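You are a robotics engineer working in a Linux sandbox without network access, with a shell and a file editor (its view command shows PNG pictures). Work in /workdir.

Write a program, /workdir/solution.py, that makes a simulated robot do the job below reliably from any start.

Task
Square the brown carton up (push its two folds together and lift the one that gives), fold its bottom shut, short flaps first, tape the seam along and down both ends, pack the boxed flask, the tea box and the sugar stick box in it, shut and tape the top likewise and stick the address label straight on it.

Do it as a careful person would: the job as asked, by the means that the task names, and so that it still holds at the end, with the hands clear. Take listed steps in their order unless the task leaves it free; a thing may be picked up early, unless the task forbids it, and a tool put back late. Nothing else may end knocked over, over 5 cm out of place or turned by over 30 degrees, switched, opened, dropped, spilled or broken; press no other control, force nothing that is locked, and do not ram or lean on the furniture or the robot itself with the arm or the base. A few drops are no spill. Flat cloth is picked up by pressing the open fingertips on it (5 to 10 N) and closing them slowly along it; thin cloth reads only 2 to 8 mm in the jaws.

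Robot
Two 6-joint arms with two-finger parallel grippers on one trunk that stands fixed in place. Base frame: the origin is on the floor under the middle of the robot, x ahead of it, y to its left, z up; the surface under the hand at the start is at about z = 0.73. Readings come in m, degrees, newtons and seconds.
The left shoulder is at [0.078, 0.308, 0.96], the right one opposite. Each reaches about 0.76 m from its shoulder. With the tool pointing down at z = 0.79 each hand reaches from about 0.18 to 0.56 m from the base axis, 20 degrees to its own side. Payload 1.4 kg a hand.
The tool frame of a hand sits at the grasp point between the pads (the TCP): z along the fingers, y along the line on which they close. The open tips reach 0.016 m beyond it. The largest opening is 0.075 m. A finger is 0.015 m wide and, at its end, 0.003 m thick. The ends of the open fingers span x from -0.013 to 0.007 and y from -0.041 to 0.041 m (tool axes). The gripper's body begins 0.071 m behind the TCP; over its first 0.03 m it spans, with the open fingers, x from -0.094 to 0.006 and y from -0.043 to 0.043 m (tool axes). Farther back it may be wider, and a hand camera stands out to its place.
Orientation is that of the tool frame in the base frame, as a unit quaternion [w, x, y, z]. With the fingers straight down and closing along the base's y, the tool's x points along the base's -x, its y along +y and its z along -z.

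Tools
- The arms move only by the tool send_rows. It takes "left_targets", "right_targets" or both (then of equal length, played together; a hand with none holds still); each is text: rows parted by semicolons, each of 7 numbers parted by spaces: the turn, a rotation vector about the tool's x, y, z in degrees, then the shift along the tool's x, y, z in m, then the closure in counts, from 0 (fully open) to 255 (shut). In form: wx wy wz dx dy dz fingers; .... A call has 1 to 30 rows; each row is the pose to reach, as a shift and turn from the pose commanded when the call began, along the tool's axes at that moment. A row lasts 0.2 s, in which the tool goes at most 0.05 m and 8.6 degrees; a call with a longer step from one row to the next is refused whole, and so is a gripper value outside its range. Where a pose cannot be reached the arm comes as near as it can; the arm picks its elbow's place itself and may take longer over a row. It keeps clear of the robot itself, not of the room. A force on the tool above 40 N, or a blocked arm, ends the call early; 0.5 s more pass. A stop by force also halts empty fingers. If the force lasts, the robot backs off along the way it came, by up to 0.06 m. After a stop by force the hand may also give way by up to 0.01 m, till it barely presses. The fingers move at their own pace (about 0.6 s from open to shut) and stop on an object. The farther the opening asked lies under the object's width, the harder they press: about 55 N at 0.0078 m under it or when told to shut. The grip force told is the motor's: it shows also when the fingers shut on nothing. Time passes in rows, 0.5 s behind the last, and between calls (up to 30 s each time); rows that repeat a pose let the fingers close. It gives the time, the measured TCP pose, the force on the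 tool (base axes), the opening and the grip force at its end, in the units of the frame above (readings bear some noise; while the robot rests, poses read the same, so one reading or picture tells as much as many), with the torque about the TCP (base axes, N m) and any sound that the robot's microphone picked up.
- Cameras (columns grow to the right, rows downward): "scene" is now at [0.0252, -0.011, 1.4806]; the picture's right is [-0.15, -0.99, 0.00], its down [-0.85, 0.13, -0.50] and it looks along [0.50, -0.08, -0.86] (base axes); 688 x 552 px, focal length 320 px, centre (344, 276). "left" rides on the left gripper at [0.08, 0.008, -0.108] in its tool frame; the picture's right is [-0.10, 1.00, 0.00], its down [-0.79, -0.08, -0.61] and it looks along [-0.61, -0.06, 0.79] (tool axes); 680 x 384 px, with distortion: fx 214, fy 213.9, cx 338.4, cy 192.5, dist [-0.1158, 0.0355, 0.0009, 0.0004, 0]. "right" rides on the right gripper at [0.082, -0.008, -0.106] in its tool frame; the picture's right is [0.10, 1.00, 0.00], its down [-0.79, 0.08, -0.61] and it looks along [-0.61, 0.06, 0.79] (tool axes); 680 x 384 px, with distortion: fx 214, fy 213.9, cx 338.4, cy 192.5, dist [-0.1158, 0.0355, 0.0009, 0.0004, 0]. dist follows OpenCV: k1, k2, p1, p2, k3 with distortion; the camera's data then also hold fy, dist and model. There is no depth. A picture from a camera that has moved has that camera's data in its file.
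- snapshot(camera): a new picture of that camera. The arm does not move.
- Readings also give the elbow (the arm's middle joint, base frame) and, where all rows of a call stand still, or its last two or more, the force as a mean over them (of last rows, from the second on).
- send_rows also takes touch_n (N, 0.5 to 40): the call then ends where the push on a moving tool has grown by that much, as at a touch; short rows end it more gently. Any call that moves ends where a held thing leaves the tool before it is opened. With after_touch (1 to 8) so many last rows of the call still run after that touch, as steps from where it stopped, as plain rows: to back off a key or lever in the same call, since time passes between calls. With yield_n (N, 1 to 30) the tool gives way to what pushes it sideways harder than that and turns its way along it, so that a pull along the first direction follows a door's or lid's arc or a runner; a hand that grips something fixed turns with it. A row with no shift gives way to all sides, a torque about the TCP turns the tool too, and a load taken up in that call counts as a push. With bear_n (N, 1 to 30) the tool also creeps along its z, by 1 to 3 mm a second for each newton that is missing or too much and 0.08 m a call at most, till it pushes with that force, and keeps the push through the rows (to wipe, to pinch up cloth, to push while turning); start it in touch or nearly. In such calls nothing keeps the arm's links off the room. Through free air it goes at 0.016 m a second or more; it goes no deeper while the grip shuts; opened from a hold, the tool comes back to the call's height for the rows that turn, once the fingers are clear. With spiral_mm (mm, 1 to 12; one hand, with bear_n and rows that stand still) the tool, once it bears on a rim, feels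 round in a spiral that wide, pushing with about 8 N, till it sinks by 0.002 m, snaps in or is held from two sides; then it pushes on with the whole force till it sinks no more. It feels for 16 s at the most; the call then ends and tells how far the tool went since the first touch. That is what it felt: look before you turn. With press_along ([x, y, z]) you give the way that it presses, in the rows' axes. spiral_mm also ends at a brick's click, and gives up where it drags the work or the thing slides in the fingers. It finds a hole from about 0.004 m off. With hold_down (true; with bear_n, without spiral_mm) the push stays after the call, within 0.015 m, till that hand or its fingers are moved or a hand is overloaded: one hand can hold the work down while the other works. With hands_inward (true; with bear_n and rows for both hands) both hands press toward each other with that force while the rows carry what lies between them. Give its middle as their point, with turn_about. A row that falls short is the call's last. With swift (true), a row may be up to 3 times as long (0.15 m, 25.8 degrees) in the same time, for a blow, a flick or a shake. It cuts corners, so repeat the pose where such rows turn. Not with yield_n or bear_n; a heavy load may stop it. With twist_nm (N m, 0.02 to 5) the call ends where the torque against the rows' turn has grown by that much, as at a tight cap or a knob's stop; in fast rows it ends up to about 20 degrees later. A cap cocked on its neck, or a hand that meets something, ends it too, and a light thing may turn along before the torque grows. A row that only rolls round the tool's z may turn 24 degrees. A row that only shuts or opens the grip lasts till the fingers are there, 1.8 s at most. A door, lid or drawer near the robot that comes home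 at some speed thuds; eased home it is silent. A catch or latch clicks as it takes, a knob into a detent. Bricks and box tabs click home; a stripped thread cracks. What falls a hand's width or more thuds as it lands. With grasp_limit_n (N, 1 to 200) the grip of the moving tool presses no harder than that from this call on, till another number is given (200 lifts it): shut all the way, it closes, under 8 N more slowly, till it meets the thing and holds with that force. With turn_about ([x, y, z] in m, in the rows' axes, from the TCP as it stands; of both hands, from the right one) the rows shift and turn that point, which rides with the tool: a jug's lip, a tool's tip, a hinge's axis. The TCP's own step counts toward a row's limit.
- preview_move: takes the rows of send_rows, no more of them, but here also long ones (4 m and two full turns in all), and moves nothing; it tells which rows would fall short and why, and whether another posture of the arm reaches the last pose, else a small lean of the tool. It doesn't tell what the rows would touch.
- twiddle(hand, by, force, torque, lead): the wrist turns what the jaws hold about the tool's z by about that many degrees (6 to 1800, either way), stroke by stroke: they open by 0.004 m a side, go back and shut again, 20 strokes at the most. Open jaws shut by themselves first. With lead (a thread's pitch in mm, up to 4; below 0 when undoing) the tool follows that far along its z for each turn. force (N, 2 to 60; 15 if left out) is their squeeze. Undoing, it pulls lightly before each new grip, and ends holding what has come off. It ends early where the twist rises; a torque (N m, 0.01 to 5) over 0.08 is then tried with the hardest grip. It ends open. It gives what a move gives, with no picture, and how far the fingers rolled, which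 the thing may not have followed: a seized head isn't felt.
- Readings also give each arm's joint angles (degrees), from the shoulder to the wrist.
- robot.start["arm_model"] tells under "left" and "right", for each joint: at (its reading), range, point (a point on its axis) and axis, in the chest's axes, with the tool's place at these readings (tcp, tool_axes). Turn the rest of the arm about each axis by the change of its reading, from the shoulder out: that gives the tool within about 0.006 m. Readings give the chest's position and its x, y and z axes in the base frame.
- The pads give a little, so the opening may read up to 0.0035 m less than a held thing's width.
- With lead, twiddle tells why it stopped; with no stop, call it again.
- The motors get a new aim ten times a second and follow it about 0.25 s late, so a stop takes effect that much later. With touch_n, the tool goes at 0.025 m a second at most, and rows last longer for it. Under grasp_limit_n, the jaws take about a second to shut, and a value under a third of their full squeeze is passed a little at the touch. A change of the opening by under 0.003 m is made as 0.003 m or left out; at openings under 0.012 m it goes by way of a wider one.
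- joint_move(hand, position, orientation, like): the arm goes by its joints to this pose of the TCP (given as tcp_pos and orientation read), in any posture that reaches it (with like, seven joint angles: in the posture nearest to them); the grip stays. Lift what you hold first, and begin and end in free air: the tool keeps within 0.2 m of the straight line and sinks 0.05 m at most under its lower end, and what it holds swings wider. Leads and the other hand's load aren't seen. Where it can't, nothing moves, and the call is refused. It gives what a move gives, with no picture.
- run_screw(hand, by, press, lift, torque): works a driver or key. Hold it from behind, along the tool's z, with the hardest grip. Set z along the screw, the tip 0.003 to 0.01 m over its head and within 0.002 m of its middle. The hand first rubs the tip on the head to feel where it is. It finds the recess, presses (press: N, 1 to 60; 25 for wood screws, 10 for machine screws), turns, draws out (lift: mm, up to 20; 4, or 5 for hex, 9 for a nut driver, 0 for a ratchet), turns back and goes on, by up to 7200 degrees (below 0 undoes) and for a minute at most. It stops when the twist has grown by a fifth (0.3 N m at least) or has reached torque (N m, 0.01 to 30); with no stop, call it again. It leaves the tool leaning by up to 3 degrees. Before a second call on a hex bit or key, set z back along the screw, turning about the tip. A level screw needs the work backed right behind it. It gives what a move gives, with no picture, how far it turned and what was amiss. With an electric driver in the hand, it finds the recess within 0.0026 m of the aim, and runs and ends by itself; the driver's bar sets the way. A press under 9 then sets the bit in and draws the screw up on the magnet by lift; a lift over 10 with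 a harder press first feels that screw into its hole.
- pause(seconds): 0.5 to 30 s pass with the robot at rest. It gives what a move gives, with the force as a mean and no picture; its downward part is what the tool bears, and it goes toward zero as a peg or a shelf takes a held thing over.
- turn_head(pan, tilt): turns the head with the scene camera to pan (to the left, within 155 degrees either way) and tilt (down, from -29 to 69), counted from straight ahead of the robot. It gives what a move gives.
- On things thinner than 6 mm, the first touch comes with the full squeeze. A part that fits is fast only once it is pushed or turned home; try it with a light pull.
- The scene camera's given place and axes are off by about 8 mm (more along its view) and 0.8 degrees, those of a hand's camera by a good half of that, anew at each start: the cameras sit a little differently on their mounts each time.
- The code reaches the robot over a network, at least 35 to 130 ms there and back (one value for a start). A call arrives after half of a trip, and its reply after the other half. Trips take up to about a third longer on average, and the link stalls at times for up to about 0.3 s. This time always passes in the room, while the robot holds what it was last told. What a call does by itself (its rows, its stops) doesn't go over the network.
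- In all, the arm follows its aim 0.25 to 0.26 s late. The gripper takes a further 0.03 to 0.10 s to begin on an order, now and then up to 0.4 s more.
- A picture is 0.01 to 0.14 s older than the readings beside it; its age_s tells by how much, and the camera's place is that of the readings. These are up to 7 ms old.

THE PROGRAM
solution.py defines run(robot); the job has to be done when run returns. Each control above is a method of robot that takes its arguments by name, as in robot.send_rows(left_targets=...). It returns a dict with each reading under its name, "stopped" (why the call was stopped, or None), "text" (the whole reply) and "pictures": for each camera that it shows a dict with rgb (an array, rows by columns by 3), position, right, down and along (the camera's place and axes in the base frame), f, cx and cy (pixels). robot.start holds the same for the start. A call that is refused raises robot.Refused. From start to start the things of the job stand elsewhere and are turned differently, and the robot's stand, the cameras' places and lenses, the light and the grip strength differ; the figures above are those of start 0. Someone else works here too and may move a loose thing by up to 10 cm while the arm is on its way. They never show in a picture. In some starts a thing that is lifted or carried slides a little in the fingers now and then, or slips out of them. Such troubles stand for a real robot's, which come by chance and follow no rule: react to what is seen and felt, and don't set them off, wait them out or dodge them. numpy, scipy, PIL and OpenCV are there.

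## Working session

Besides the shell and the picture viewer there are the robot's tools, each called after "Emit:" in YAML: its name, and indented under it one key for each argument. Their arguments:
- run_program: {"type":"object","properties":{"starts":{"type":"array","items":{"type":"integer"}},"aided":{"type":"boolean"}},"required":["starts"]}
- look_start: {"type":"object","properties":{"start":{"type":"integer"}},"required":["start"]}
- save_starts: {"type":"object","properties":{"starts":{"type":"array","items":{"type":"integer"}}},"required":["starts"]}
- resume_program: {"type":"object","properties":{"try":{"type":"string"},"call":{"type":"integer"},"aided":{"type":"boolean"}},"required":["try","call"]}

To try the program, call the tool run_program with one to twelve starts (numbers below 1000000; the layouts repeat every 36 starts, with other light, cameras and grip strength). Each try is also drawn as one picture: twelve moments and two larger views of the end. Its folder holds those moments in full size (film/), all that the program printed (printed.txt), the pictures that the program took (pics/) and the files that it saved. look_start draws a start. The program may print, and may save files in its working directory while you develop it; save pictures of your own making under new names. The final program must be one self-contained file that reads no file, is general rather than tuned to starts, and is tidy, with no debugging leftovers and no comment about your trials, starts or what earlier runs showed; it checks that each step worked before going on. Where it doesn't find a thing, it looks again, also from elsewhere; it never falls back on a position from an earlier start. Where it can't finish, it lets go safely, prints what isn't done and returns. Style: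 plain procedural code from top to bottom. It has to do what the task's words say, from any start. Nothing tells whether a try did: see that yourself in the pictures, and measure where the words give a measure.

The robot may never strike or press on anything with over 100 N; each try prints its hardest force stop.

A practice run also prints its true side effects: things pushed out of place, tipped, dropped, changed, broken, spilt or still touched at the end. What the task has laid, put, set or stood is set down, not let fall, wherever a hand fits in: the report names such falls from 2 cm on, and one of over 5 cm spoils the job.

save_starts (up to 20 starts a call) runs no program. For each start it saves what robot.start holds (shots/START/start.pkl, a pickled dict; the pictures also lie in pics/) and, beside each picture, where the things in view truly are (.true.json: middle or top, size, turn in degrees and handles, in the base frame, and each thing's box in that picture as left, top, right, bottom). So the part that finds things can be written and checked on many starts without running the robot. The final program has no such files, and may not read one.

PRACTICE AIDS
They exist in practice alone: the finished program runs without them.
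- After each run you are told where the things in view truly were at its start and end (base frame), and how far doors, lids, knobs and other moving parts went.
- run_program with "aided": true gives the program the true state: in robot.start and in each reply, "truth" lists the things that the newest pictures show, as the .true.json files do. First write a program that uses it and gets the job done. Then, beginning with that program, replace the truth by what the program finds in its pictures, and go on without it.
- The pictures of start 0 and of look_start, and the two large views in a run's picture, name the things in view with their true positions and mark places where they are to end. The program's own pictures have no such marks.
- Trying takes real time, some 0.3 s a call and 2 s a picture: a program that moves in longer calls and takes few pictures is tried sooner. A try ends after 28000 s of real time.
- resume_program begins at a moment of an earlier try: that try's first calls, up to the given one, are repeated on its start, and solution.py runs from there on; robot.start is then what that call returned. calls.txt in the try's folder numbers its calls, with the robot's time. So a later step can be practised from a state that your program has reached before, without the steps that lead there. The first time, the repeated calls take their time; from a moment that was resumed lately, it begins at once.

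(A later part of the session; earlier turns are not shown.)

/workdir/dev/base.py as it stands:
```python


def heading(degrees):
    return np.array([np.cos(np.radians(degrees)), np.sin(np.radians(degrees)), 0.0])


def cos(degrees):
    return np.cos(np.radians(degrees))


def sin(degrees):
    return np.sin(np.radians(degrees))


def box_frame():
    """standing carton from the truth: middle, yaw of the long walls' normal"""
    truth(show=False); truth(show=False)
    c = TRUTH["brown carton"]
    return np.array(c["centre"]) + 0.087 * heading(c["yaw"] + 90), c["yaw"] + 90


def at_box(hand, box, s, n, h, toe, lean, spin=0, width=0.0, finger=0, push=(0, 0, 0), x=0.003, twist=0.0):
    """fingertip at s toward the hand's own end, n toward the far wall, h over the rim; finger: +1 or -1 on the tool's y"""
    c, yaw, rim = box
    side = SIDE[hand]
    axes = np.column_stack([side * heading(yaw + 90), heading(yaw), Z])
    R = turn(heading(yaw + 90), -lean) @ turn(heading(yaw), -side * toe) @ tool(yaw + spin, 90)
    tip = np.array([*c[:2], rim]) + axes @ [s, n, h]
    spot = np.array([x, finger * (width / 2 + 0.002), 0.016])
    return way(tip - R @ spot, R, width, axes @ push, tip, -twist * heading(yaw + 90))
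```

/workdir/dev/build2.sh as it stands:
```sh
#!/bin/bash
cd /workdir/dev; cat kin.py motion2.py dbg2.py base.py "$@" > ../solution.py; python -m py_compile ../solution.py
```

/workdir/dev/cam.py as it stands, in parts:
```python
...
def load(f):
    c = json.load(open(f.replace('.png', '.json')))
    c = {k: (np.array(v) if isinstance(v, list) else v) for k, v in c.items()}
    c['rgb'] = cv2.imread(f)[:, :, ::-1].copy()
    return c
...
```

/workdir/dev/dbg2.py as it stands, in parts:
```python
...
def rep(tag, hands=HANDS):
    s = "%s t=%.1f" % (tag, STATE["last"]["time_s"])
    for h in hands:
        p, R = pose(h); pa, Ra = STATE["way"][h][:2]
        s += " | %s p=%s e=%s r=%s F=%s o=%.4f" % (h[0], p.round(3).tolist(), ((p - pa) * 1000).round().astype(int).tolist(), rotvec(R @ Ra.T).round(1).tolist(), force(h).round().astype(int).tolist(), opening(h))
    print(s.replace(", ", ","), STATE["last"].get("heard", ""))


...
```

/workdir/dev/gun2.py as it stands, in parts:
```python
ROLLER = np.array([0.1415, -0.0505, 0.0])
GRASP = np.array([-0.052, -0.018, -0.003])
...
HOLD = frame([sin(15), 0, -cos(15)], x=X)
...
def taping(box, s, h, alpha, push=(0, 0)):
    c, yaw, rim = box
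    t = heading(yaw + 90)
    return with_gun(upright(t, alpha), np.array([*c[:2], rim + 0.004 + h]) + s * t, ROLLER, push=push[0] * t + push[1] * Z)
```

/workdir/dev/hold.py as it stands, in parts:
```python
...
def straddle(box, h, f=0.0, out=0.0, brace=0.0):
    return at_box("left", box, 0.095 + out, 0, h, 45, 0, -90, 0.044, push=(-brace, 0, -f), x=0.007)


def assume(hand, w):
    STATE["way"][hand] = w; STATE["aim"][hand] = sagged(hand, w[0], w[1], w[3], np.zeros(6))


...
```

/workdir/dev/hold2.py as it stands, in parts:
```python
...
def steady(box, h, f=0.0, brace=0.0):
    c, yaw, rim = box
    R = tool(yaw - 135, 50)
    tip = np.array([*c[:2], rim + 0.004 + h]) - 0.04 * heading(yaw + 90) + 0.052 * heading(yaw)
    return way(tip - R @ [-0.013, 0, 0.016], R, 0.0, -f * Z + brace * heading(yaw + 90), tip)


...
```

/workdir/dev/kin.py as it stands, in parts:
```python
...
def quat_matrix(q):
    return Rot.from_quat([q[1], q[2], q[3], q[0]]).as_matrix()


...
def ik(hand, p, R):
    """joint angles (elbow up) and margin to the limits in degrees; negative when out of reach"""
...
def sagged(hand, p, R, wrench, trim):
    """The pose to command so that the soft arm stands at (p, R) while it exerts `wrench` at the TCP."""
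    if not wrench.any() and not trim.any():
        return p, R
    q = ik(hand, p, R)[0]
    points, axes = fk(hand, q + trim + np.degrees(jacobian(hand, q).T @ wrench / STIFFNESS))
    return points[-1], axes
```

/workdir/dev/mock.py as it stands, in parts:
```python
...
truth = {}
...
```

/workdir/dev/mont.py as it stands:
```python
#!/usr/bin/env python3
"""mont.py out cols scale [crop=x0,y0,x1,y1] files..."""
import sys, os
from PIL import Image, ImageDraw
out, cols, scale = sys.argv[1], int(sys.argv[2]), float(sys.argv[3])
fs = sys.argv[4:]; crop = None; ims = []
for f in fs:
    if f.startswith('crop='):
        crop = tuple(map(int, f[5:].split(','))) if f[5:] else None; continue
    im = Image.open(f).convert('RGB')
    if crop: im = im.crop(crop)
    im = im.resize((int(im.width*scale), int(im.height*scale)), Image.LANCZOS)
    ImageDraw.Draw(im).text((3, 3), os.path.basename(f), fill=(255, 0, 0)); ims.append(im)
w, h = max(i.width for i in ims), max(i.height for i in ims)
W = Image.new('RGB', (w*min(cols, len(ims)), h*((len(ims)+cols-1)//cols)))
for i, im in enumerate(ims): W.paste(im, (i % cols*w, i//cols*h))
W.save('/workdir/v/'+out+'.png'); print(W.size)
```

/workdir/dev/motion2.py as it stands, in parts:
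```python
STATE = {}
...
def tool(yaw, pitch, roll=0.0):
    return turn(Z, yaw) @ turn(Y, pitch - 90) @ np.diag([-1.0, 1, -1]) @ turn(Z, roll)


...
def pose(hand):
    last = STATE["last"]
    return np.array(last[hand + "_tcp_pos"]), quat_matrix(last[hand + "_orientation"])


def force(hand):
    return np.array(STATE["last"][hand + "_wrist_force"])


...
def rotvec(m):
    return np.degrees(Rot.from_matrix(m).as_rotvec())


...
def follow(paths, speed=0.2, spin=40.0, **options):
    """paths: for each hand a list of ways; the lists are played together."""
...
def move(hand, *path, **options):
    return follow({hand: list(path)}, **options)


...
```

View /workdir/v/a.png

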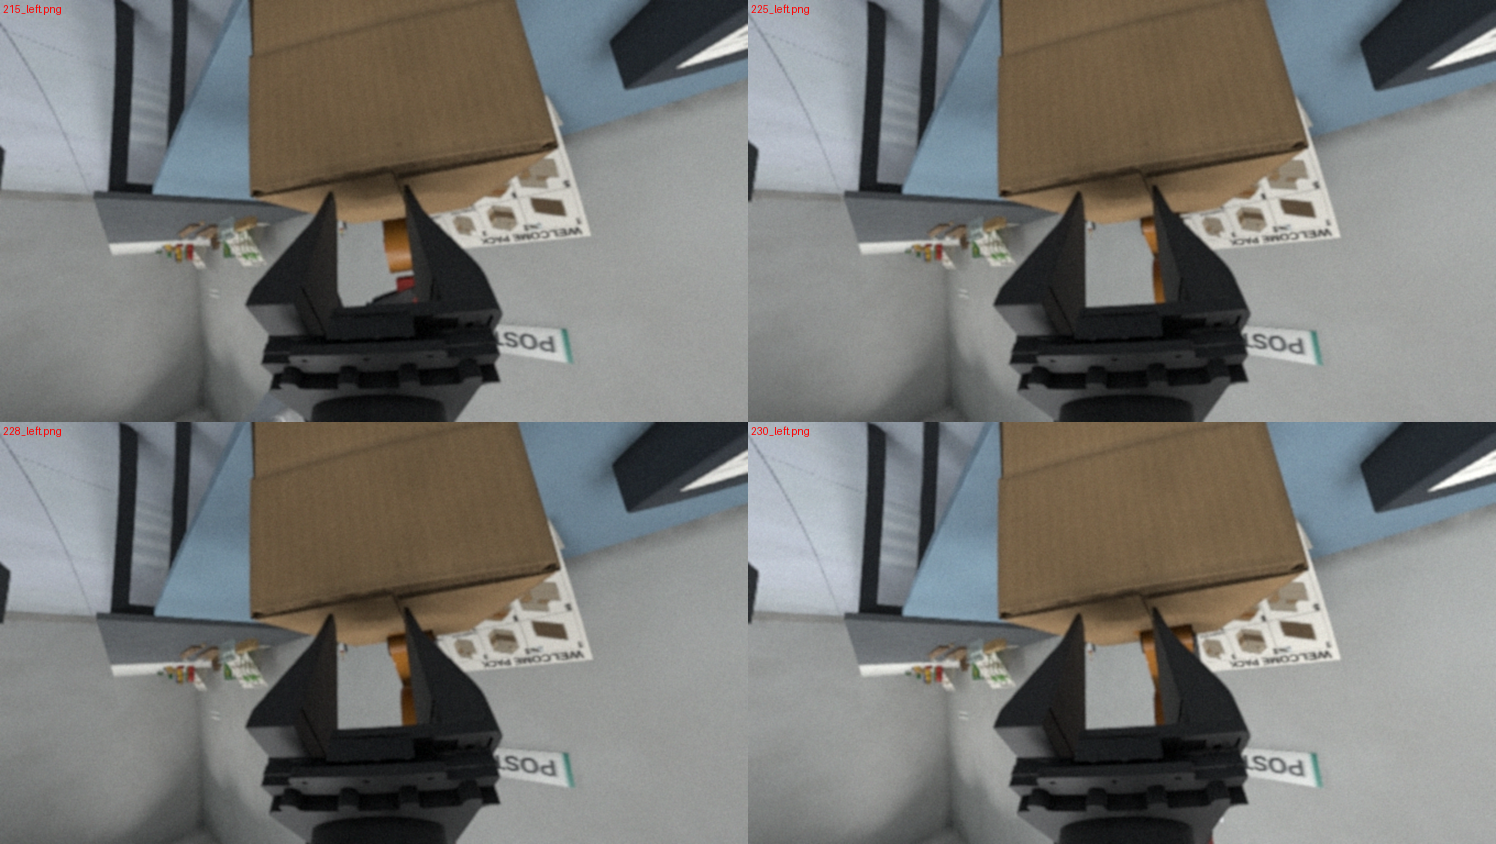

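View /workdir/v/out.png

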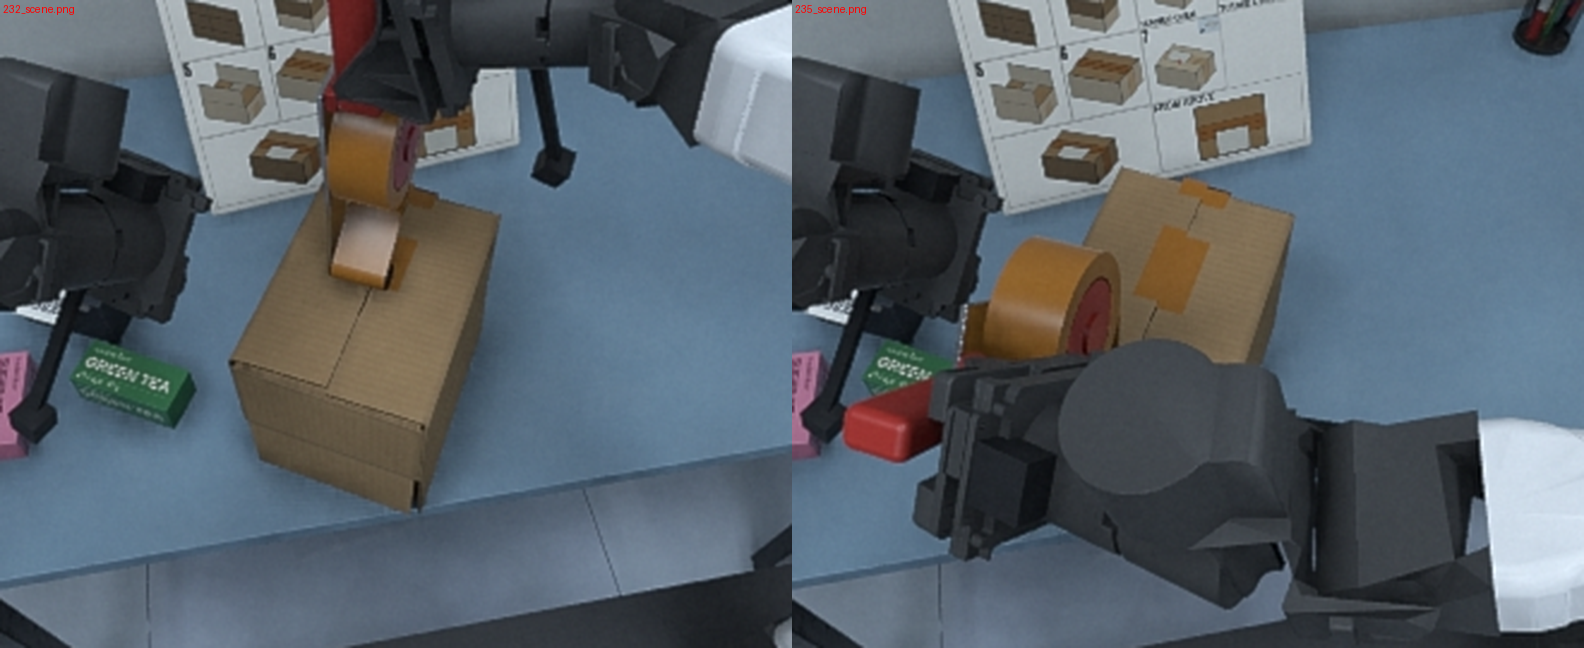

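```bash
cd /workdir; cat runs/056_start22/printed.txt | cut -c1-170; python - <<'E'
import pickle
L,S=pickle.load(open('runs/056_start22/log.pkl','rb'))
for r,a in L: print(r['time_s'], r.get('heard'), r['right_wrist_force'])
E
python dev/mont.py out 3 1.8 crop=190,130,480,400 $(ls runs/056_start22/pics/*scene.png | tail -5) runs/058_start22/pics/238_scene.png; ls runs/058_start22/film; python -c "
from PIL import Image
im=Image.open('runs/058_start22/film.png'); print(im.size); w,h=im.size; im.crop((0,int(h*0.55),w,h)).save('v/a.png')"
```

```text
[ 0.4259 -0.1154  0.866 ] 9.0
wall t=222.8 | r p=[0.454,-0.278,1.053] e=[-1,3,-1] r=[0.9,0.7,0.4] F=[2,-5,-2] o=0.0218 
   T: kb=87 fb=90 ft=1 lb=90 lw=89 rb=90 ([0.34, -0.129, 0.866], -81.0, 90)
up t=225.7 | r p=[0.454,-0.261,1.125] e=[-1,20,11] r=[5.5,-1.1,3.7] F=[1,0,-5] o=0.0218 
   T: kb=87 fb=90 ft=1 lb=90 lw=89 rb=90 ([0.34, -0.129, 0.866], -81.0, 90)
over t=227.8 | r p=[0.444,-0.217,1.129] e=[-3,12,-2] r=[3.1,1.0,2.0] F=[0,-2,-4] o=0.0218 
   T: kb=87 fb=90 ft=1 lb=90 lw=89 rb=90 ([0.34, -0.129, 0.866], -81.0, 90)
along t=230.6 | r p=[0.436,-0.168,1.124] e=[-3,11,-5] r=[2.4,0.8,1.8] F=[0,-1,0] o=0.0218 rip, rip
   T: kb=90 fb=90 ft=1 lb=90 lw=89 rb=90 ([0.34, -0.129, 0.866], -81.0, 90)
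along t=232.3 | r p=[0.432,-0.141,1.123] e=[-3,9,-6] r=[2.0,1.1,1.5] F=[-1,-2,2] o=0.0218 rip
   T: kb=90 fb=90 ft=1 lb=90 lw=89 rb=90 ([0.34, -0.129, 0.866], -81.0, 90)
left out t=236.2 | r p=[0.432,-0.14,1.124] e=[-3,9,-6] r=[1.9,1.1,1.7] F=[-1,-2,2] o=0.0218 
   T: kb=90 fb=90 lb=90 lw=89 rb=90 ([0.34, -0.129, 0.866], -81.0, 90)
along t=240.4 | r p=[0.419,-0.057,1.123] e=[-3,10,-5] r=[2.9,1.0,1.7] F=[0,-2,1] o=0.0218 rip, rip
   T: kb=90 fb=90 ft=1 lb=90 lw=89 ([0.34, -0.129, 0.866], -81.0, 90)
along t=245.3 | r p=[0.394,0.102,1.068] e=[-4,25,-42] r=[4.4,4.2,3.3] F=[-2,-6,-7] o=0.0218 rip, rip
   T: kb=90 fb=90 ft=1 lb=90 lw=89 rb=90 ([0.341, -0.132, 0.866], -81.0, 90)
   T: kb=90 fb=90 ft=1 lw=89 rb=90 ([0.341, -0.132, 0.866], -81.0, 90)
222.8 None [1.6, -5.4, -1.5]
225.7 None [1.2, -0.1, -4.6]
227.8 None [0.3, -1.6, -3.7]
230.6 rip, rip [0.2, -1.3, -0.1]
232.3 rip [-0.8, -2.1, 2.3]
236.2 None [-0.6, -2.5, 2.5]
240.4 rip, rip [-0.2, -2.3, 1.1]
245.3 rip, rip [-2.5, -5.6, -6.6]
(1566, 972)
00_245s.png
01_245s.png
02_246s.png
03_246s.png
04_246s.png
05_246s.png
06_246s.png
07_260s.png
08_260s.png
09_260s.png
10_262s.png
11_262s.png
(1280, 1000)
```

View /workdir/v/out.png

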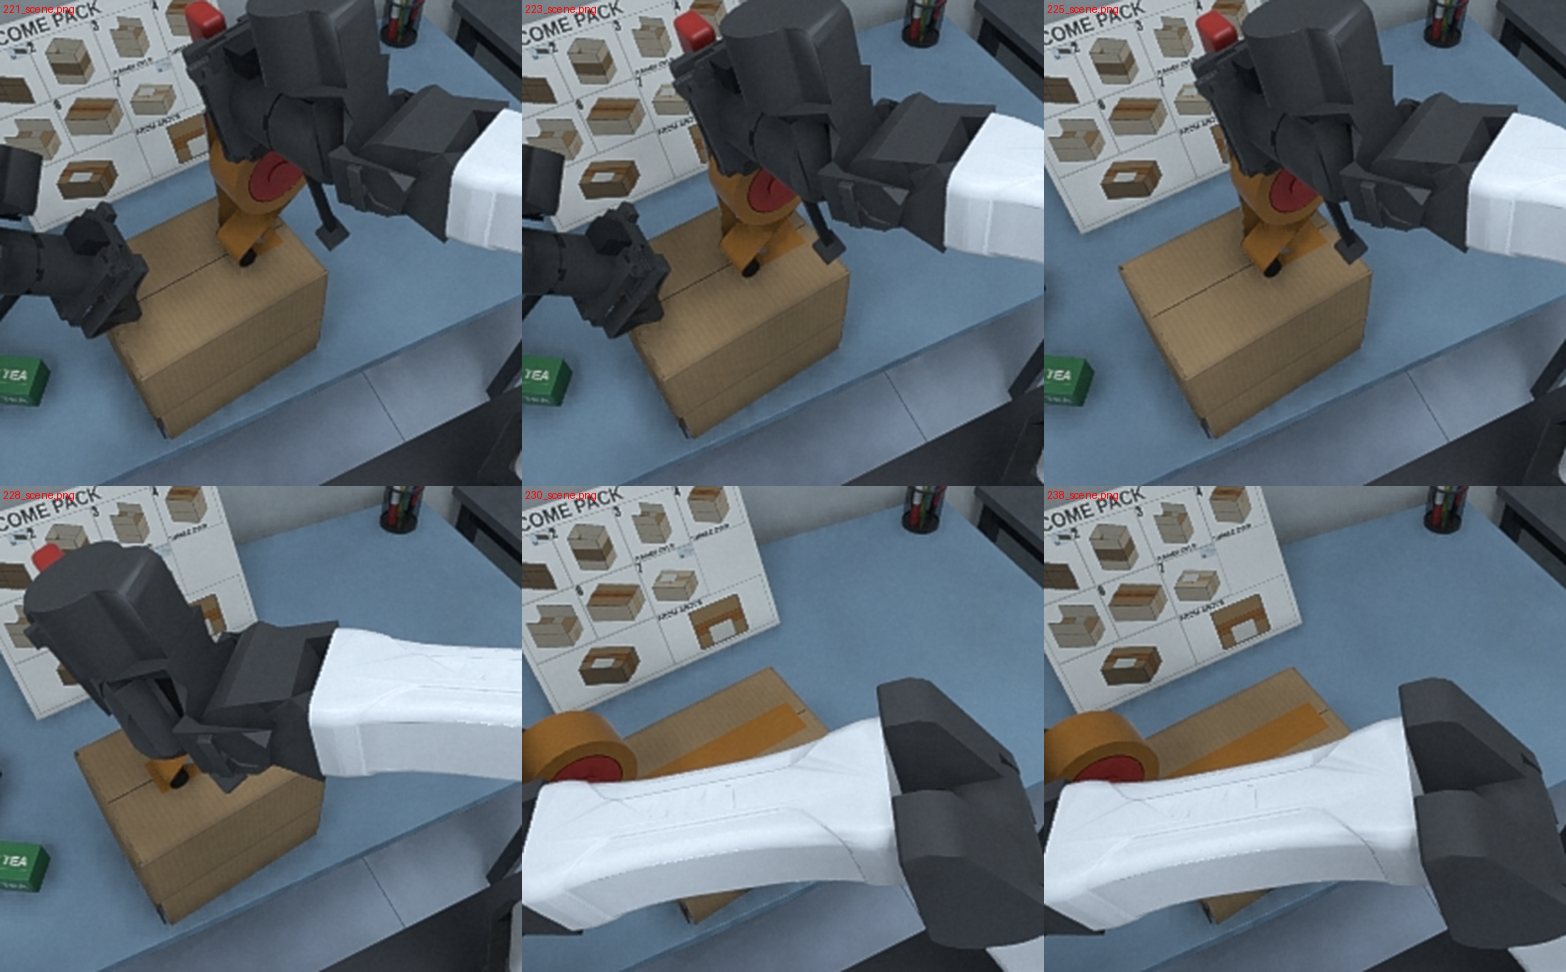

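View /workdir/v/a.png

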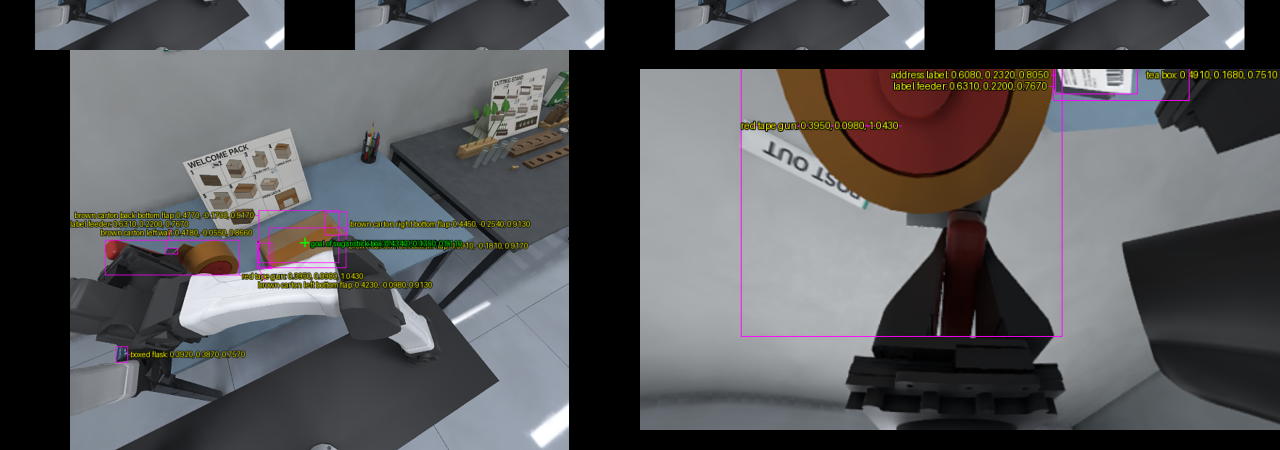

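```bash
cd /workdir/dev; cat > t.py <<'E'
exec(open('coll.py').read())
import pickle
for run, c, yaw in (('056', [0.4259,-0.1154], 9), ('064', [0.4505,-0.0827], 60.5)):
    L,S=pickle.load(open('../runs/%s_start22/log.pkl' % run,'rb'))
    B=np.column_stack([heading(yaw+90),heading(yaw),Z])
    for r,a in L:
        p,R=np.array(r['right_tcp_pos']),quat_matrix(r['right_orientation']); G=R@HOLD.T
        x=B.T@(p+G@(ROLLER-GRASP)-[*c,0.921]); w=B.T@G[:,2]; u=B.T@G[:,0]
        print(run, r['time_s'], x.round(3), 'skew %.1f lean %.1f alpha %.0f' % (np.degrees(w[0]), np.degrees(w[2]), np.degrees(np.arctan2(-u[0],-u[2]))), (B.T@r['right_wrist_force']).round(), r.get('heard'))
    for cam,l,seen in S:
        if 'red tape gun' in seen:
            g=seen['red tape gun']; p,R=np.array(l['right_tcp_pos']),quat_matrix(l['right_orientation']); G=R@HOLD.T
            print('  gun centre true-read', (B.T@(np.array(g['centre'])-(p-G@GRASP))).round(3), {k:v for k,v in g.items() if k in('yaw','tilt')})
print(g)
E
python t.py; cd ..; python dev/mont.py out 2 5 crop=300,190,420,300 $(ls runs/064_start22/pics/*scene.png | tail -2)
```

```text
056 222.8 [-0.129 -0.003 -0.061] skew -0.4 lean 0.6 alpha -1 [-6.  1. -2.] None
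056 225.7 [-0.098  0.006  0.014] skew -3.6 lean -2.1 alpha -5 [-0.  1. -5.] None
056 227.8 [-0.087 -0.003  0.013] skew -2.0 lean 0.4 alpha 5 [-2.  0. -4.] None
056 230.6 [-0.04  -0.003  0.007] skew -1.8 lean 0.4 alpha 6 [-1. -0. -0.] rip, rip
056 232.3 [-0.013 -0.004  0.007] skew -1.5 lean 0.7 alpha 6 [-2. -1.  2.] rip
056 236.2 [-0.013 -0.004  0.007] skew -1.7 lean 0.8 alpha 6 [-2. -1.  2.] None
056 240.4 [ 0.05  -0.002  0.006] skew -1.7 lean 0.5 alpha 12 [-2. -1.  1.] rip, rip
056 245.3 [ 0.15  -0.007 -0.037] skew -3.5 lean 3.3 alpha 30 [-5. -3. -7.] rip, rip
  gun centre true-read [-0.001 -0.     0.001] {'yaw': -158.0, 'tilt': 88}
  gun centre true-read [-0.001 -0.     0.001] {'yaw': -158.0, 'tilt': 88}
  gun centre true-read [-0.004 -0.001  0.001] {'yaw': -152.0, 'tilt': 89}
  gun centre true-read [-0.001 -0.001  0.   ] {'yaw': 83.0, 'tilt': 92}
  gun centre true-read [-0.001 -0.     0.002] {'yaw': -86.0, 'tilt': 89}
  gun centre true-read [-0.002  0.001  0.004] {'yaw': -83.0, 'tilt': 90}
  gun centre true-read [-0.003  0.     0.004] {'yaw': -84.0, 'tilt': 89}
  gun centre true-read [-0.003  0.001  0.004] {'yaw': -84.0, 'tilt': 89}
  gun centre true-read [-0.003  0.001  0.004] {'yaw': -80.0, 'tilt': 90}
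  gun centre true-read [0.001 0.003 0.002] {'yaw': -82.0, 'tilt': 87}
  gun centre true-read [0.001 0.003 0.002] {'yaw': -82.0, 'tilt': 87}
064 231.1 [-0.147 -0.028 -0.066] skew 4.6 lean 0.9 alpha -1 [-3.  1. -3.] None
064 234.4 [-0.128 -0.006 -0.07 ] skew 1.3 lean 0.3 alpha -1 [-5. -1. -3.] None
064 236.8 [-0.128 -0.002 -0.016] skew 1.6 lean -0.2 alpha 3 [-13.   3.  -2.] rip
064 237.9 [-0.129 -0.001 -0.008] skew 0.9 lean -0.3 alpha 6 [-12.   2.  -2.] None
064 238.8 [-0.129 -0.002 -0.007] skew 1.2 lean -0.0 alpha 6 [-3. -1. -7.] None
064 239.6 [-0.129 -0.002 -0.002] skew 1.3 lean -0.1 alpha 6 [-4. -1. -5.] None
064 240.4 [-0.125 -0.001  0.005] skew 0.6 lean -0.3 alpha 6 [-4.  1. -4.] rip
064 241.2 [-0.122 -0.001  0.01 ] skew 0.7 lean -0.2 alpha 5 [-3. -1. -3.] None
064 242.0 [-0.07   0.002  0.013] skew -2.8 lean -0.2 alpha -2 [-1.  1. -2.] None
064 244.1 [-0.028  0.     0.011] skew -1.4 lean 0.4 alpha 2 [-3.  2.  7.] snap, rip
064 246.0 [0.003 0.009 0.01 ] skew -0.8 lean -0.1 alpha 5 [-2.  1.  7.] rip
064 249.9 [0.004 0.009 0.01 ] skew -0.7 lean -0.0 alpha 5 [-2. -0.  5.] None
064 253.8 [0.063 0.015 0.011] skew -0.6 lean 0.6 alpha 23 [-0. -1.  4.] rip
064 257.6 [0.13  0.018 0.009] skew -0.6 lean 1.9 alpha 41 [-1.  0.  4.] snap
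  gun centre true-read [-0.002  0.002 -0.003] {'yaw': -166.0, 'tilt': 89}
  gun centre true-read [-0.002  0.002 -0.003] {'yaw': -166.0, 'tilt': 89}
  gun centre true-read [-0.002  0.002 -0.002] {'yaw': -157.0, 'tilt': 89}
  gun centre true-read [-0.006  0.001 -0.001] {'yaw': -36.0, 'tilt': 90}
  gun centre true-read [-0.002  0.002 -0.002] {'yaw': 167.0, 'tilt': 90}
  gun centre true-read [-0.002  0.002  0.001] {'yaw': -44.0, 'tilt': 89}
  gun centre true-read [-0.003  0.002  0.001] {'yaw': -32.0, 'tilt': 90}
  gun centre true-read [-0.003  0.002  0.   ] {'yaw': -32.0, 'tilt': 90}
  gun centre true-read [-0.003  0.002 -0.002] {'yaw': -33.0, 'tilt': 87}
{'name': 'red tape gun', 'centre': [0.304, 0.028, 1.068], 'size': [0.307, 0.125, 0.058], 'yaw': -33.0, 'tilt': 87, 'foot_top_z': [0.913, 1.224], 'handles': [[0.238, 0.068, 1.124]]}
(1200, 550)
```

View /workdir/v/out.png

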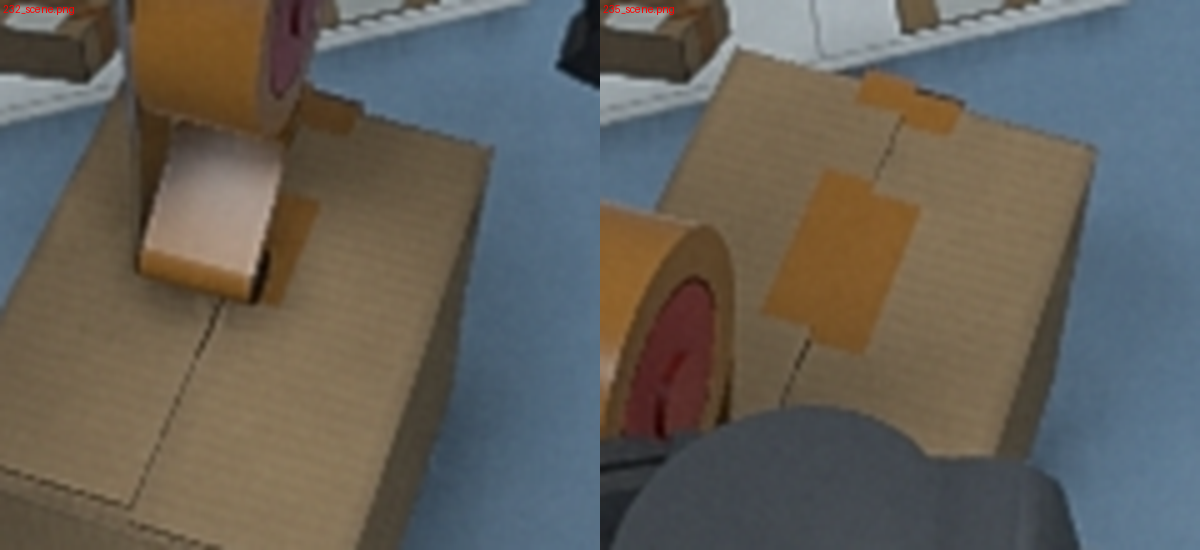

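```bash
cd /workdir/dev
tail -8 ../runs/064_start22/calls.txt; cat > ex30.py <<'E'


def main(robot):
    c, yaw = box_frame(); print(c, yaw)
    box = (c, yaw, 0.917)
    side = [0.0]
    T = lambda *a: taping((c + side[0] * heading(yaw), yaw, 0.917), *a)
    assume("right", T(0.004, 0.01, 8, (1.5, -9)))
    def roller():
        p, R = pose("right"); G = R @ HOLD.T; r = p + G @ (ROLLER - GRASP) - [*c[:2], 0.921]
        return np.array([r @ heading(yaw + 90), r @ heading(yaw), r[2]])
    def show(tag, cam=None):
        print(tag, roller().round(3), force("right").round(), STATE["last"].get("heard", ""))
        side[0] -= 0.6 * roller()[1]
        if cam: truth(cam)
    move("right", T(0.0, 0.01, 8, (0, -6)), speed=0.04); show("start")
    for s in (-0.04, -0.08, -0.1):
        move("right", T(s, 0.01, 8, (0, -6)), speed=0.05); show("back")
    for s, a in ((-0.05, 8), (0, 15), (0.05, 28), (0.1, 42)):
        move("right", T(s, 0.01, a, (1, -6)), speed=0.06); show("along", "scene" if s == 0 else None)
    move("left", steady(box, 0.06), steady(box, 0.01), speed=0.1)
    move("left", steady(box, 0, 20), speed=0.08); rep("steady", ["left"]); truth()
    move("right", T(0.115, 0.01, 45, (1, -4)), speed=0.05); show("edge")
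    move("right", T(0.125, 0.012, 45), T(0.142, 0.008, 45), T(0.142, -0.015, 45), speed=0.05); show("round")
    follow({"right": [T(0.1355, -0.015, 45, (-6, 0))], "left": [steady(box, 0, 20, 1)]}, speed=0.05); show("wall", "scene")
    move("right", T(0.1355, -0.055, 45, (-6, -1)), speed=0.04); show("down", "scene")
    move("right", T(0.1355, -0.055, 25, (-6, 0)), speed=0.04); show("tilt")
    move("right", T(0.14, -0.055, 30), T(0.17, -0.03, 40), T(0.17, 0.04, 40), speed=0.06); show("away")
    move("left", steady(box, 0, 0), steady(box, 0.06), speed=0.08)
    move("right", T(0.1, 0.08, 20), T(-0.25, 0.08, 0), speed=0.15); show("clear", "scene")
E
./build2.sh hold.py hold2.py gun2.py ex30.py; python mock.py ../runs/064_start22
```

```text
185 244.2 s snapshot
186 246.0 s send_rows
187 246.1 s snapshot
188 249.9 s send_rows
189 250.0 s snapshot
190 253.8 s send_rows
191 257.6 s send_rows
192 257.7 s snapshot
dry run ok
```

Emit:
resume_program:
  try: "064_start22"
  call: 189
  aided: true

```text
start 22: the program ran to its end; ended at 294 s after 25 calls; force stops 0; side effects: wp gun is still touched; picture: runs/065_start22/film.png
truly, at the start (base frame, m): brown carton middle [0.445, -0.163, 0.732], turned -85.0 degrees; boxed flask middle [0.38, 0.192, 0.757], turned -95.0 degrees; brown carton inside top [0.401, -0.167, 0.818], turned -85.0 degrees; tea box middle [0.498, 0.166, 0.751], turned -114.0 degrees; sugar stick box middle [0.627, 0.003, 0.747], turned 144.0 degrees; address label middle [0.614, 0.207, 0.805], turned -104.0 degrees; brown carton left bottom flap middle [0.353, -0.136, 0.739], turned to 0.0 degrees (shut 90.0, open 0.0); brown carton front bottom flap middle [0.352, -0.171, 0.732], turned to 0.0 degrees (shut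 90.0, open 0.0); brown carton left wall middle [0.442, -0.128, 0.739], turned to 2.0 degrees (shut 90.0, open 0.0); brown carton back bottom flap middle [0.366, -0.34, 0.742], turned to 0.0 degrees (shut 90.0, open 0.0); brown carton left top flap middle [0.532, -0.12, 0.739], turned to 0.0 degrees (shut 90.0, open 0.0); brown carton back wall middle [0.459, -0.332, 0.742], turned to 178.0 degrees (shut 90.0, open 0.0); brown carton front top flap middle [0.539, -0.155, 0.732], turned to 0.0 degrees (shut 90.0, open 0.0); brown carton back top flap middle [0.553, -0.324, 0.742], turned to 0.0 degrees (shut 90.0, open 0.0)
truly, at the end (base frame, m): brown carton middle [0.406, -0.162, 0.866], turned -29.0 degrees; boxed flask middle [0.392, 0.387, 0.757], turned 174.0 degrees; brown carton inside top [0.448, -0.086, 0.911], turned -29.0 degrees; tea box middle [0.491, 0.168, 0.751], turned -120.0 degrees; sugar stick box middle [0.491, 0.302, 0.747], turned 177.0 degrees; address label middle [0.608, 0.232, 0.805], turned -118.0 degrees; brown carton back bottom flap middle [0.475, -0.051, 0.917], turned to 89.5 degrees (shut 90.0, open 0.0); red tape gun middle [0.644, -0.225, 1.095], turned 102.0 degrees; brown carton back wall middle [0.496, -0.013, 0.866], turned to 92.0 degrees (shut 90.0, open 0.0); brown carton front bottom flap middle [0.427, -0.124, 0.917], turned to 90.2 degrees (shut 90.0, open 0.0); brown carton left bottom flap middle [0.382, -0.05, 0.913], turned to 90.0 degrees (shut 90.0, open 0.0); brown carton left wall middle [0.345, -0.028, 0.866], turned to 88.0 degrees (shut 90.0, open 0.0); brown carton left top flap middle [0.345, -0.028, 0.777], turned to 0.0 degrees (shut 90.0, open 0.0); brown carton front top flap middle [0.406, -0.162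, 0.773], turned to 0.2 degrees (shut 90.0, open 0.0); label feeder middle [0.631, 0.22, 0.767], turned -118.0 degrees; leaflet middle [0.856, -0.125, 0.863], turned -82.0 degrees
truly, parts that move: brown carton left bottom flap turns from 90 (shut) to 0 (open) degrees: 0 at the start, 0 to 90 on the way, 90 at the end; brown carton front bottom flap turns from 90 (shut) to 0 (open) degrees: 0 at the start, 0 to 90.3 on the way, 90.2 at the end; brown carton left wall turns from 90 (shut) to 0 (open) degrees: 2 at the start, 2 to 88 on the way, 88 at the end; brown carton back bottom flap turns from 90 (shut) to 0 (open) degrees: 0 at the start, 0 to 89.5 on the way, 89.5 at the end; brown carton left top flap turns from 90 (shut) to 0 (open) degrees: 0 at the start, 0 to 0 on the way, 0 at the end; brown carton back wall turns from 90 (shut) to 0 (open) degrees: 178 at the start, 92 to 178 on the way, 92 at the end; brown carton front top flap turns from 90 (shut) to 0 (open) degrees: 0 at the start, -2.8 to 0.9 on the way, 0.2 at the end; brown carton back top flap turns from 90 (shut) to 0 (open) degrees: 0 at the start, 0 to 0 on the way, 0 at the end
[ 0.4492 -0.0829  0.866 ] 61.0
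start [-0.003  0.009  0.011] [-2. -0.  1.] 
back [-0.045  0.004  0.011] [-3.  0.  1.] rip
back [-0.082  0.001  0.01 ] [-6.  1. -1.] rip
back [-0.102  0.001  0.01 ] [-3.  1.  1.] rip
along [-0.058  0.002  0.011] [ 1. -1.  2.] rip
along [-0.007 -0.001  0.011] [3. 1. 5.] rip
   T: kb=89 fb=90 lb=90 lw=88 ([0.405, -0.162, 0.866], -29.0, 90)
along [0.039 0.004 0.011] [2. 1. 4.] rip
along [0.092 0.003 0.01 ] [ 1. -1.  4.] rip, rip
STOP stopped in row 10 (left hand): the arm was blocked (hand on something outside); the commanded pose is now the measured one
steady t=270.5 | l p=[0.507,-0.036,0.938] e=[0,0,0] r=[0.0,0.0,0.0] F=[2,-1,0] o=0.0000 
   T: kb=89 fb=90 lb=89 lw=88 ([0.405, -0.162, 0.866], -29.0, 90)
edge [0.106 0.    0.011] [-1. -3. -3.] 
round [0.12  0.011 0.012] [ 2.  2. -0.] 
STOP stopped in row 16 (left hand): the arm was blocked (hand on something outside); the commanded pose is now the measured one
wall [ 0.066 -0.041  0.008] [-0.  0. -1.] snap
   T: kb=89 fb=90 lb=90 lw=88 ([0.405, -0.163, 0.866], -29.0, 90)
down [ 0.067 -0.019  0.005] [ 0. -1.  2.] 
   T: kb=89 fb=90 lb=90 lw=88 ([0.405, -0.162, 0.866], -29.0, 90)
tilt [0.046 0.014 0.011] [-1. -1.  2.] rip
away [0.169 0.012 0.047] [-1. -1. -7.] snap
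clear [-0.186 -0.027  0.035] [ 9. -0. -0.] 
   T: kb=89 fb=90 lb=90 lw=88 ([0.406, -0.162, 0.866], -29.0, 90)
```

```bash
cd /workdir; python dev/mont.py out 3 1.8 crop=190,130,480,430 $(ls runs/065_start22/pics/*scene.png | tail -5)
```

```text
(1566, 1080)
```

View /workdir/v/out.png

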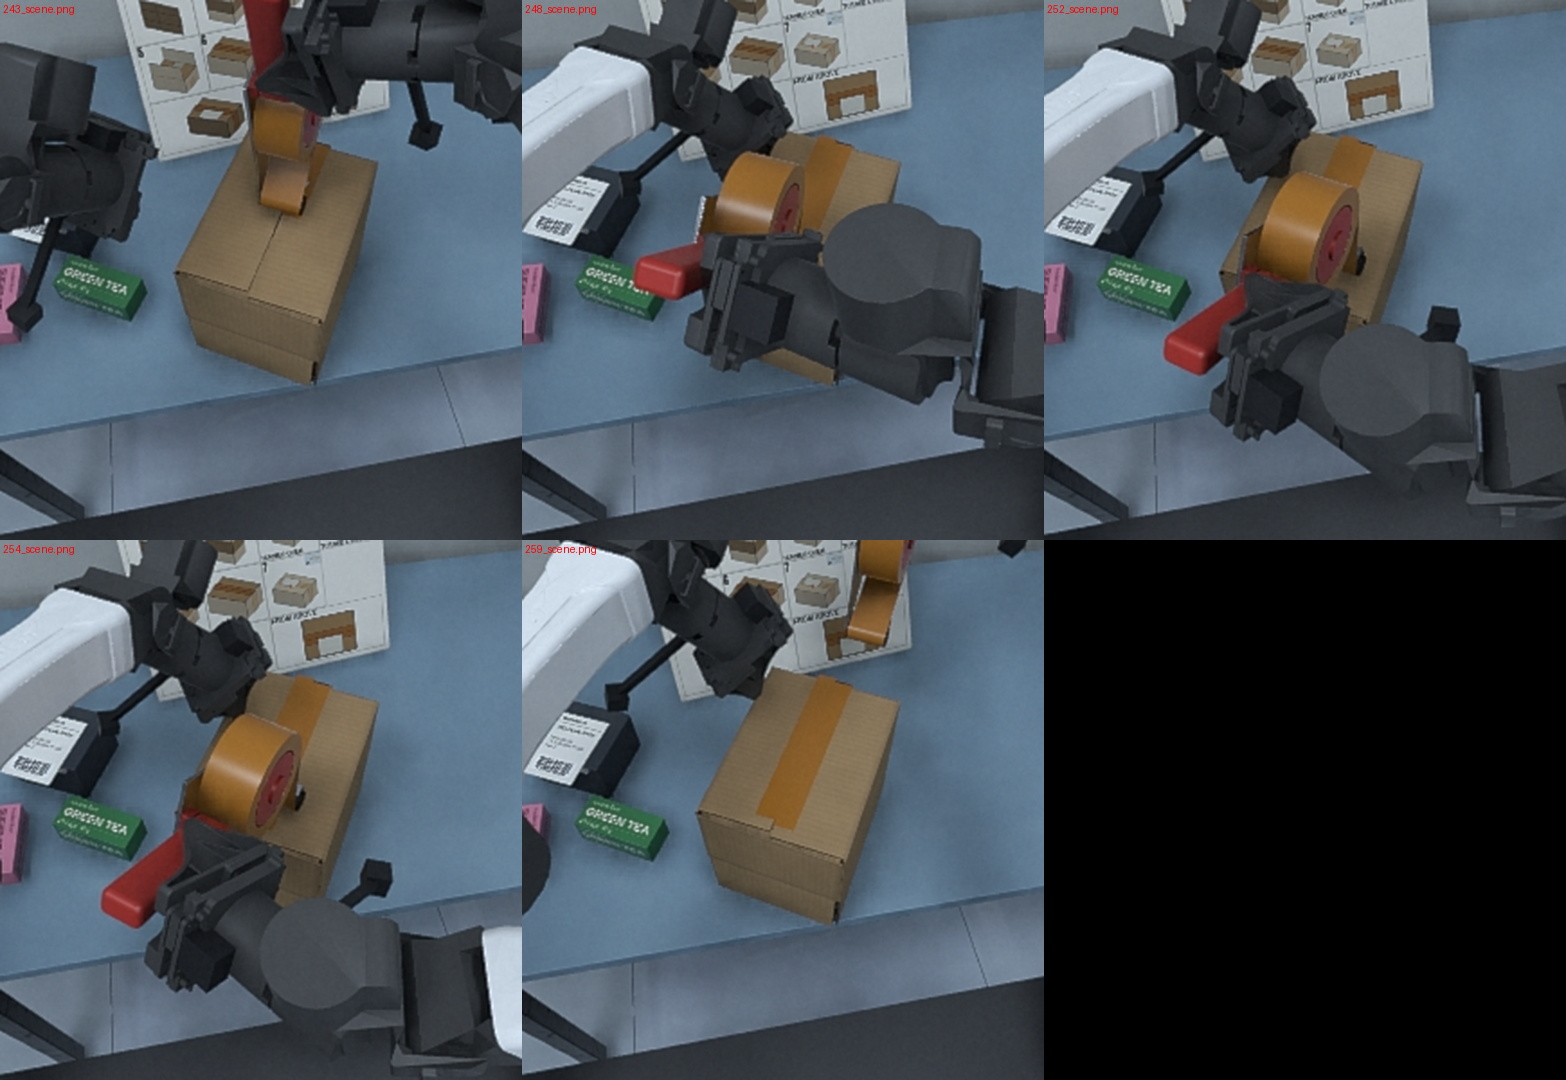

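```bash
cd /workdir/dev
cat > t.py <<'E'
exec(open('coll.py').read()); exec(open('hold.py').read()); exec(open('hold2.py').read())
box=(np.array([0.4492,-0.0829,0]),61,0.917)
def off(hand,w):
    a=sagged(hand,w[0],w[1],w[3],np.zeros(6)); print(round(np.linalg.norm(a[0]-w[0]),3), np.linalg.norm(rotvec(w[1].T@a[1])).round(1), (ik(hand,*a)[0]-ik(hand,*w[:2])[0]).round(1))
for f in (10,15,20): off('left',steady(box,0,f))
off('left',straddle(box,0.004,15)); off('left',straddle(box,0.004,16,0,2))
off('right',taping(box,-0.11,0.012,10,(0,-15))); off('right',taping(box,-0.11,0.012,10,(0,-9)))
E
python t.py; grep -h "STOP" ../runs/*/printed.txt | cut -c1-130 | sed 's/row [0-9]*//' | sort | uniq -c; grep -l "was blocked" ../runs/*/printed.txt
```

```text
0.072 13.1 [ 0.   3.9  2.6  6.2  3.  -0. ]
0.106 19.7 [ 0.   5.9  3.9  9.4  4.5 -0. ]
0.139 26.2 [ 0.   7.9  5.2 12.5  6.  -0. ]
0.104 20.4 [ 0.   4.7  4.  11.6 -2.3 -0. ]
0.099 19.0 [-0.2  4.9  3.9 10.1 -1.9  0. ]
0.086 17.4 [ 0.   3.8  3.3 10.1  2.9 -0. ]
0.039 7.5 [-0.   1.7  1.5  4.4  1.4 -0.3]
      5 STOP stopped in  (left hand): the arm was blocked (hand on something outside); the commanded pose is now the measured one
      2 STOP stopped in  (left hand): the force on the tool changed by as much as was asked; the commanded pose now lies on the row's
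      2 STOP stopped in  (left hand): the held thing left the tool; the commanded pose is now the measured one
      2 STOP stopped in  (right hand): the force on the tool changed by as much as was asked; the commanded pose now lies on the row'
      1 STOP stopped in  (right hand): the force on the tool passed its limit at 40 N (the readings are from after the stop); the com
      1 STOP stopped in  (right hand): the force on the tool passed its limit at 42 N (the readings are from after the stop); the com
      1 STOP stopped in  (right hand): the force on the tool passed its limit at 45 N (the readings are from after the stop); the com
      2 STOP stopped in  (right hand): the held thing left the tool; the commanded pose is now the measured one
../runs/040_start22/printed.txt
../runs/045_start22/printed.txt
../runs/046_start22/printed.txt
../runs/065_start22/printed.txt
```

```bash
cd /workdir/dev; grep -n "" ../runs/065_start22/calls.txt | sed -n '190,203p' | cut -d: -f2 | tr '\n' ';'; python - <<'E'
import re
s=open('hold2.py').read()
s=s.replace("R = tool(yaw - 135, 50)","R = tool(yaw - 125, 58)").replace("- 0.04 * heading(yaw + 90) + 0.052 * heading(yaw)","- 0.04 * heading(yaw + 90) + 0.03 * heading(yaw)")
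open('hold2.py','w').write(s)
E
cat > ex31.py <<'E'


def main(robot):
    c, yaw = box_frame(); print(c, yaw)
    box = (c, yaw, 0.917)
    side = [-0.006]
    T = lambda *a: taping((c + side[0] * heading(yaw), yaw, 0.917), *a)
    assume("right", T(0.1, 0.01, 42, (1, -6)))
    def roller():
        p, R = pose("right"); G = R @ HOLD.T; r = p + G @ (ROLLER - GRASP) - [*c[:2], 0.921]
        return np.array([r @ heading(yaw + 90), r @ heading(yaw), r[2]])
    def show(tag, cam=None):
        print(tag, roller().round(3), force("right").round(), STATE["last"].get("heard", ""))
        side[0] -= 0.6 * roller()[1]
        if cam: truth(cam)
    move("left", steady(box, 0.06), steady(box, 0.01), speed=0.1)
    move("left", steady(box, 0, 15), speed=0.08); rep("steady", ["left"]); truth()
    s = 0.1
    while s < 0.17 and roller()[2] > -0.005:
        s += 0.01
        move("right", T(s, 0.01, 45, (1, -5)), speed=0.05); show("edge")
    move("right", T(0.138, -0.025, 45), T(0.1355, -0.025, 45, (-6, 0)), speed=0.05); show("wall", "scene")
    move("right", T(0.1355, -0.008, 45, (-6, 0)), speed=0.04); show("up")
    move("right", T(0.1355, -0.06, 45, (-6, -1)), speed=0.04); show("down", "scene")
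    move("right", T(0.1355, -0.06, 25, (-6, 0)), speed=0.04); show("tilt")
    move("right", T(0.14, -0.055, 30), T(0.17, -0.03, 40), T(0.17, 0.04, 40), speed=0.06); show("away")
    move("left", steady(box, 0, 0), steady(box, 0.06), at_box("left", box, 0.1, 0.16, 0.06, 45, 0, -90, 0), speed=0.1)
    move("right", T(0.1, 0.1, 20), T(-0.2, 0.12, 0), speed=0.15); show("clear", "scene")
E
./build2.sh hold.py hold2.py gun2.py ex31.py; python mock.py ../runs/064_start22
```

```text
190 250.1 s snapshot;191 250.3 s snapshot;192 252.0 s send_rows;193 253.6 s send_rows;194 255.2 s send_rows;195 256.4 s send_rows;196 258.0 s send_rows;197 260.1 s send_rows;198 260.1 s snapshot;199 262.4 s send_rows;200 264.6 s send_rows;201 267.4 s send_rows;202 270.5 s send_rows;203 270.6 s snapshot;REACH left (np.float64(-3.9394998624860955), 7) 11 [ 0.4842 -0.0575  0.9877] [ 37.8116  60.4464  13.7608  76.5124  76.4752 -22.6399]
REACH left (np.float64(-3.9394998624860955), 7) 17 [ 0.4842 -0.0575  0.9877] [ 37.8116  60.4464  13.7608  76.5124  76.4752 -22.6399]
```

```bash
cd /workdir/dev; sed -i 's/tool(yaw - 125, 58)/tool(yaw - 125, 55)/; s/- 0.04 \* heading(yaw + 90) + 0.03/- 0.015 * heading(yaw + 90) + 0.03/' hold2.py; sed -i 's/steady(box, 0.06)/steady(box, 0.04)/g' ex31.py; ./build2.sh hold.py hold2.py gun2.py ex31.py; python mock.py ../runs/064_start22
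```

```text
dry run ok
```

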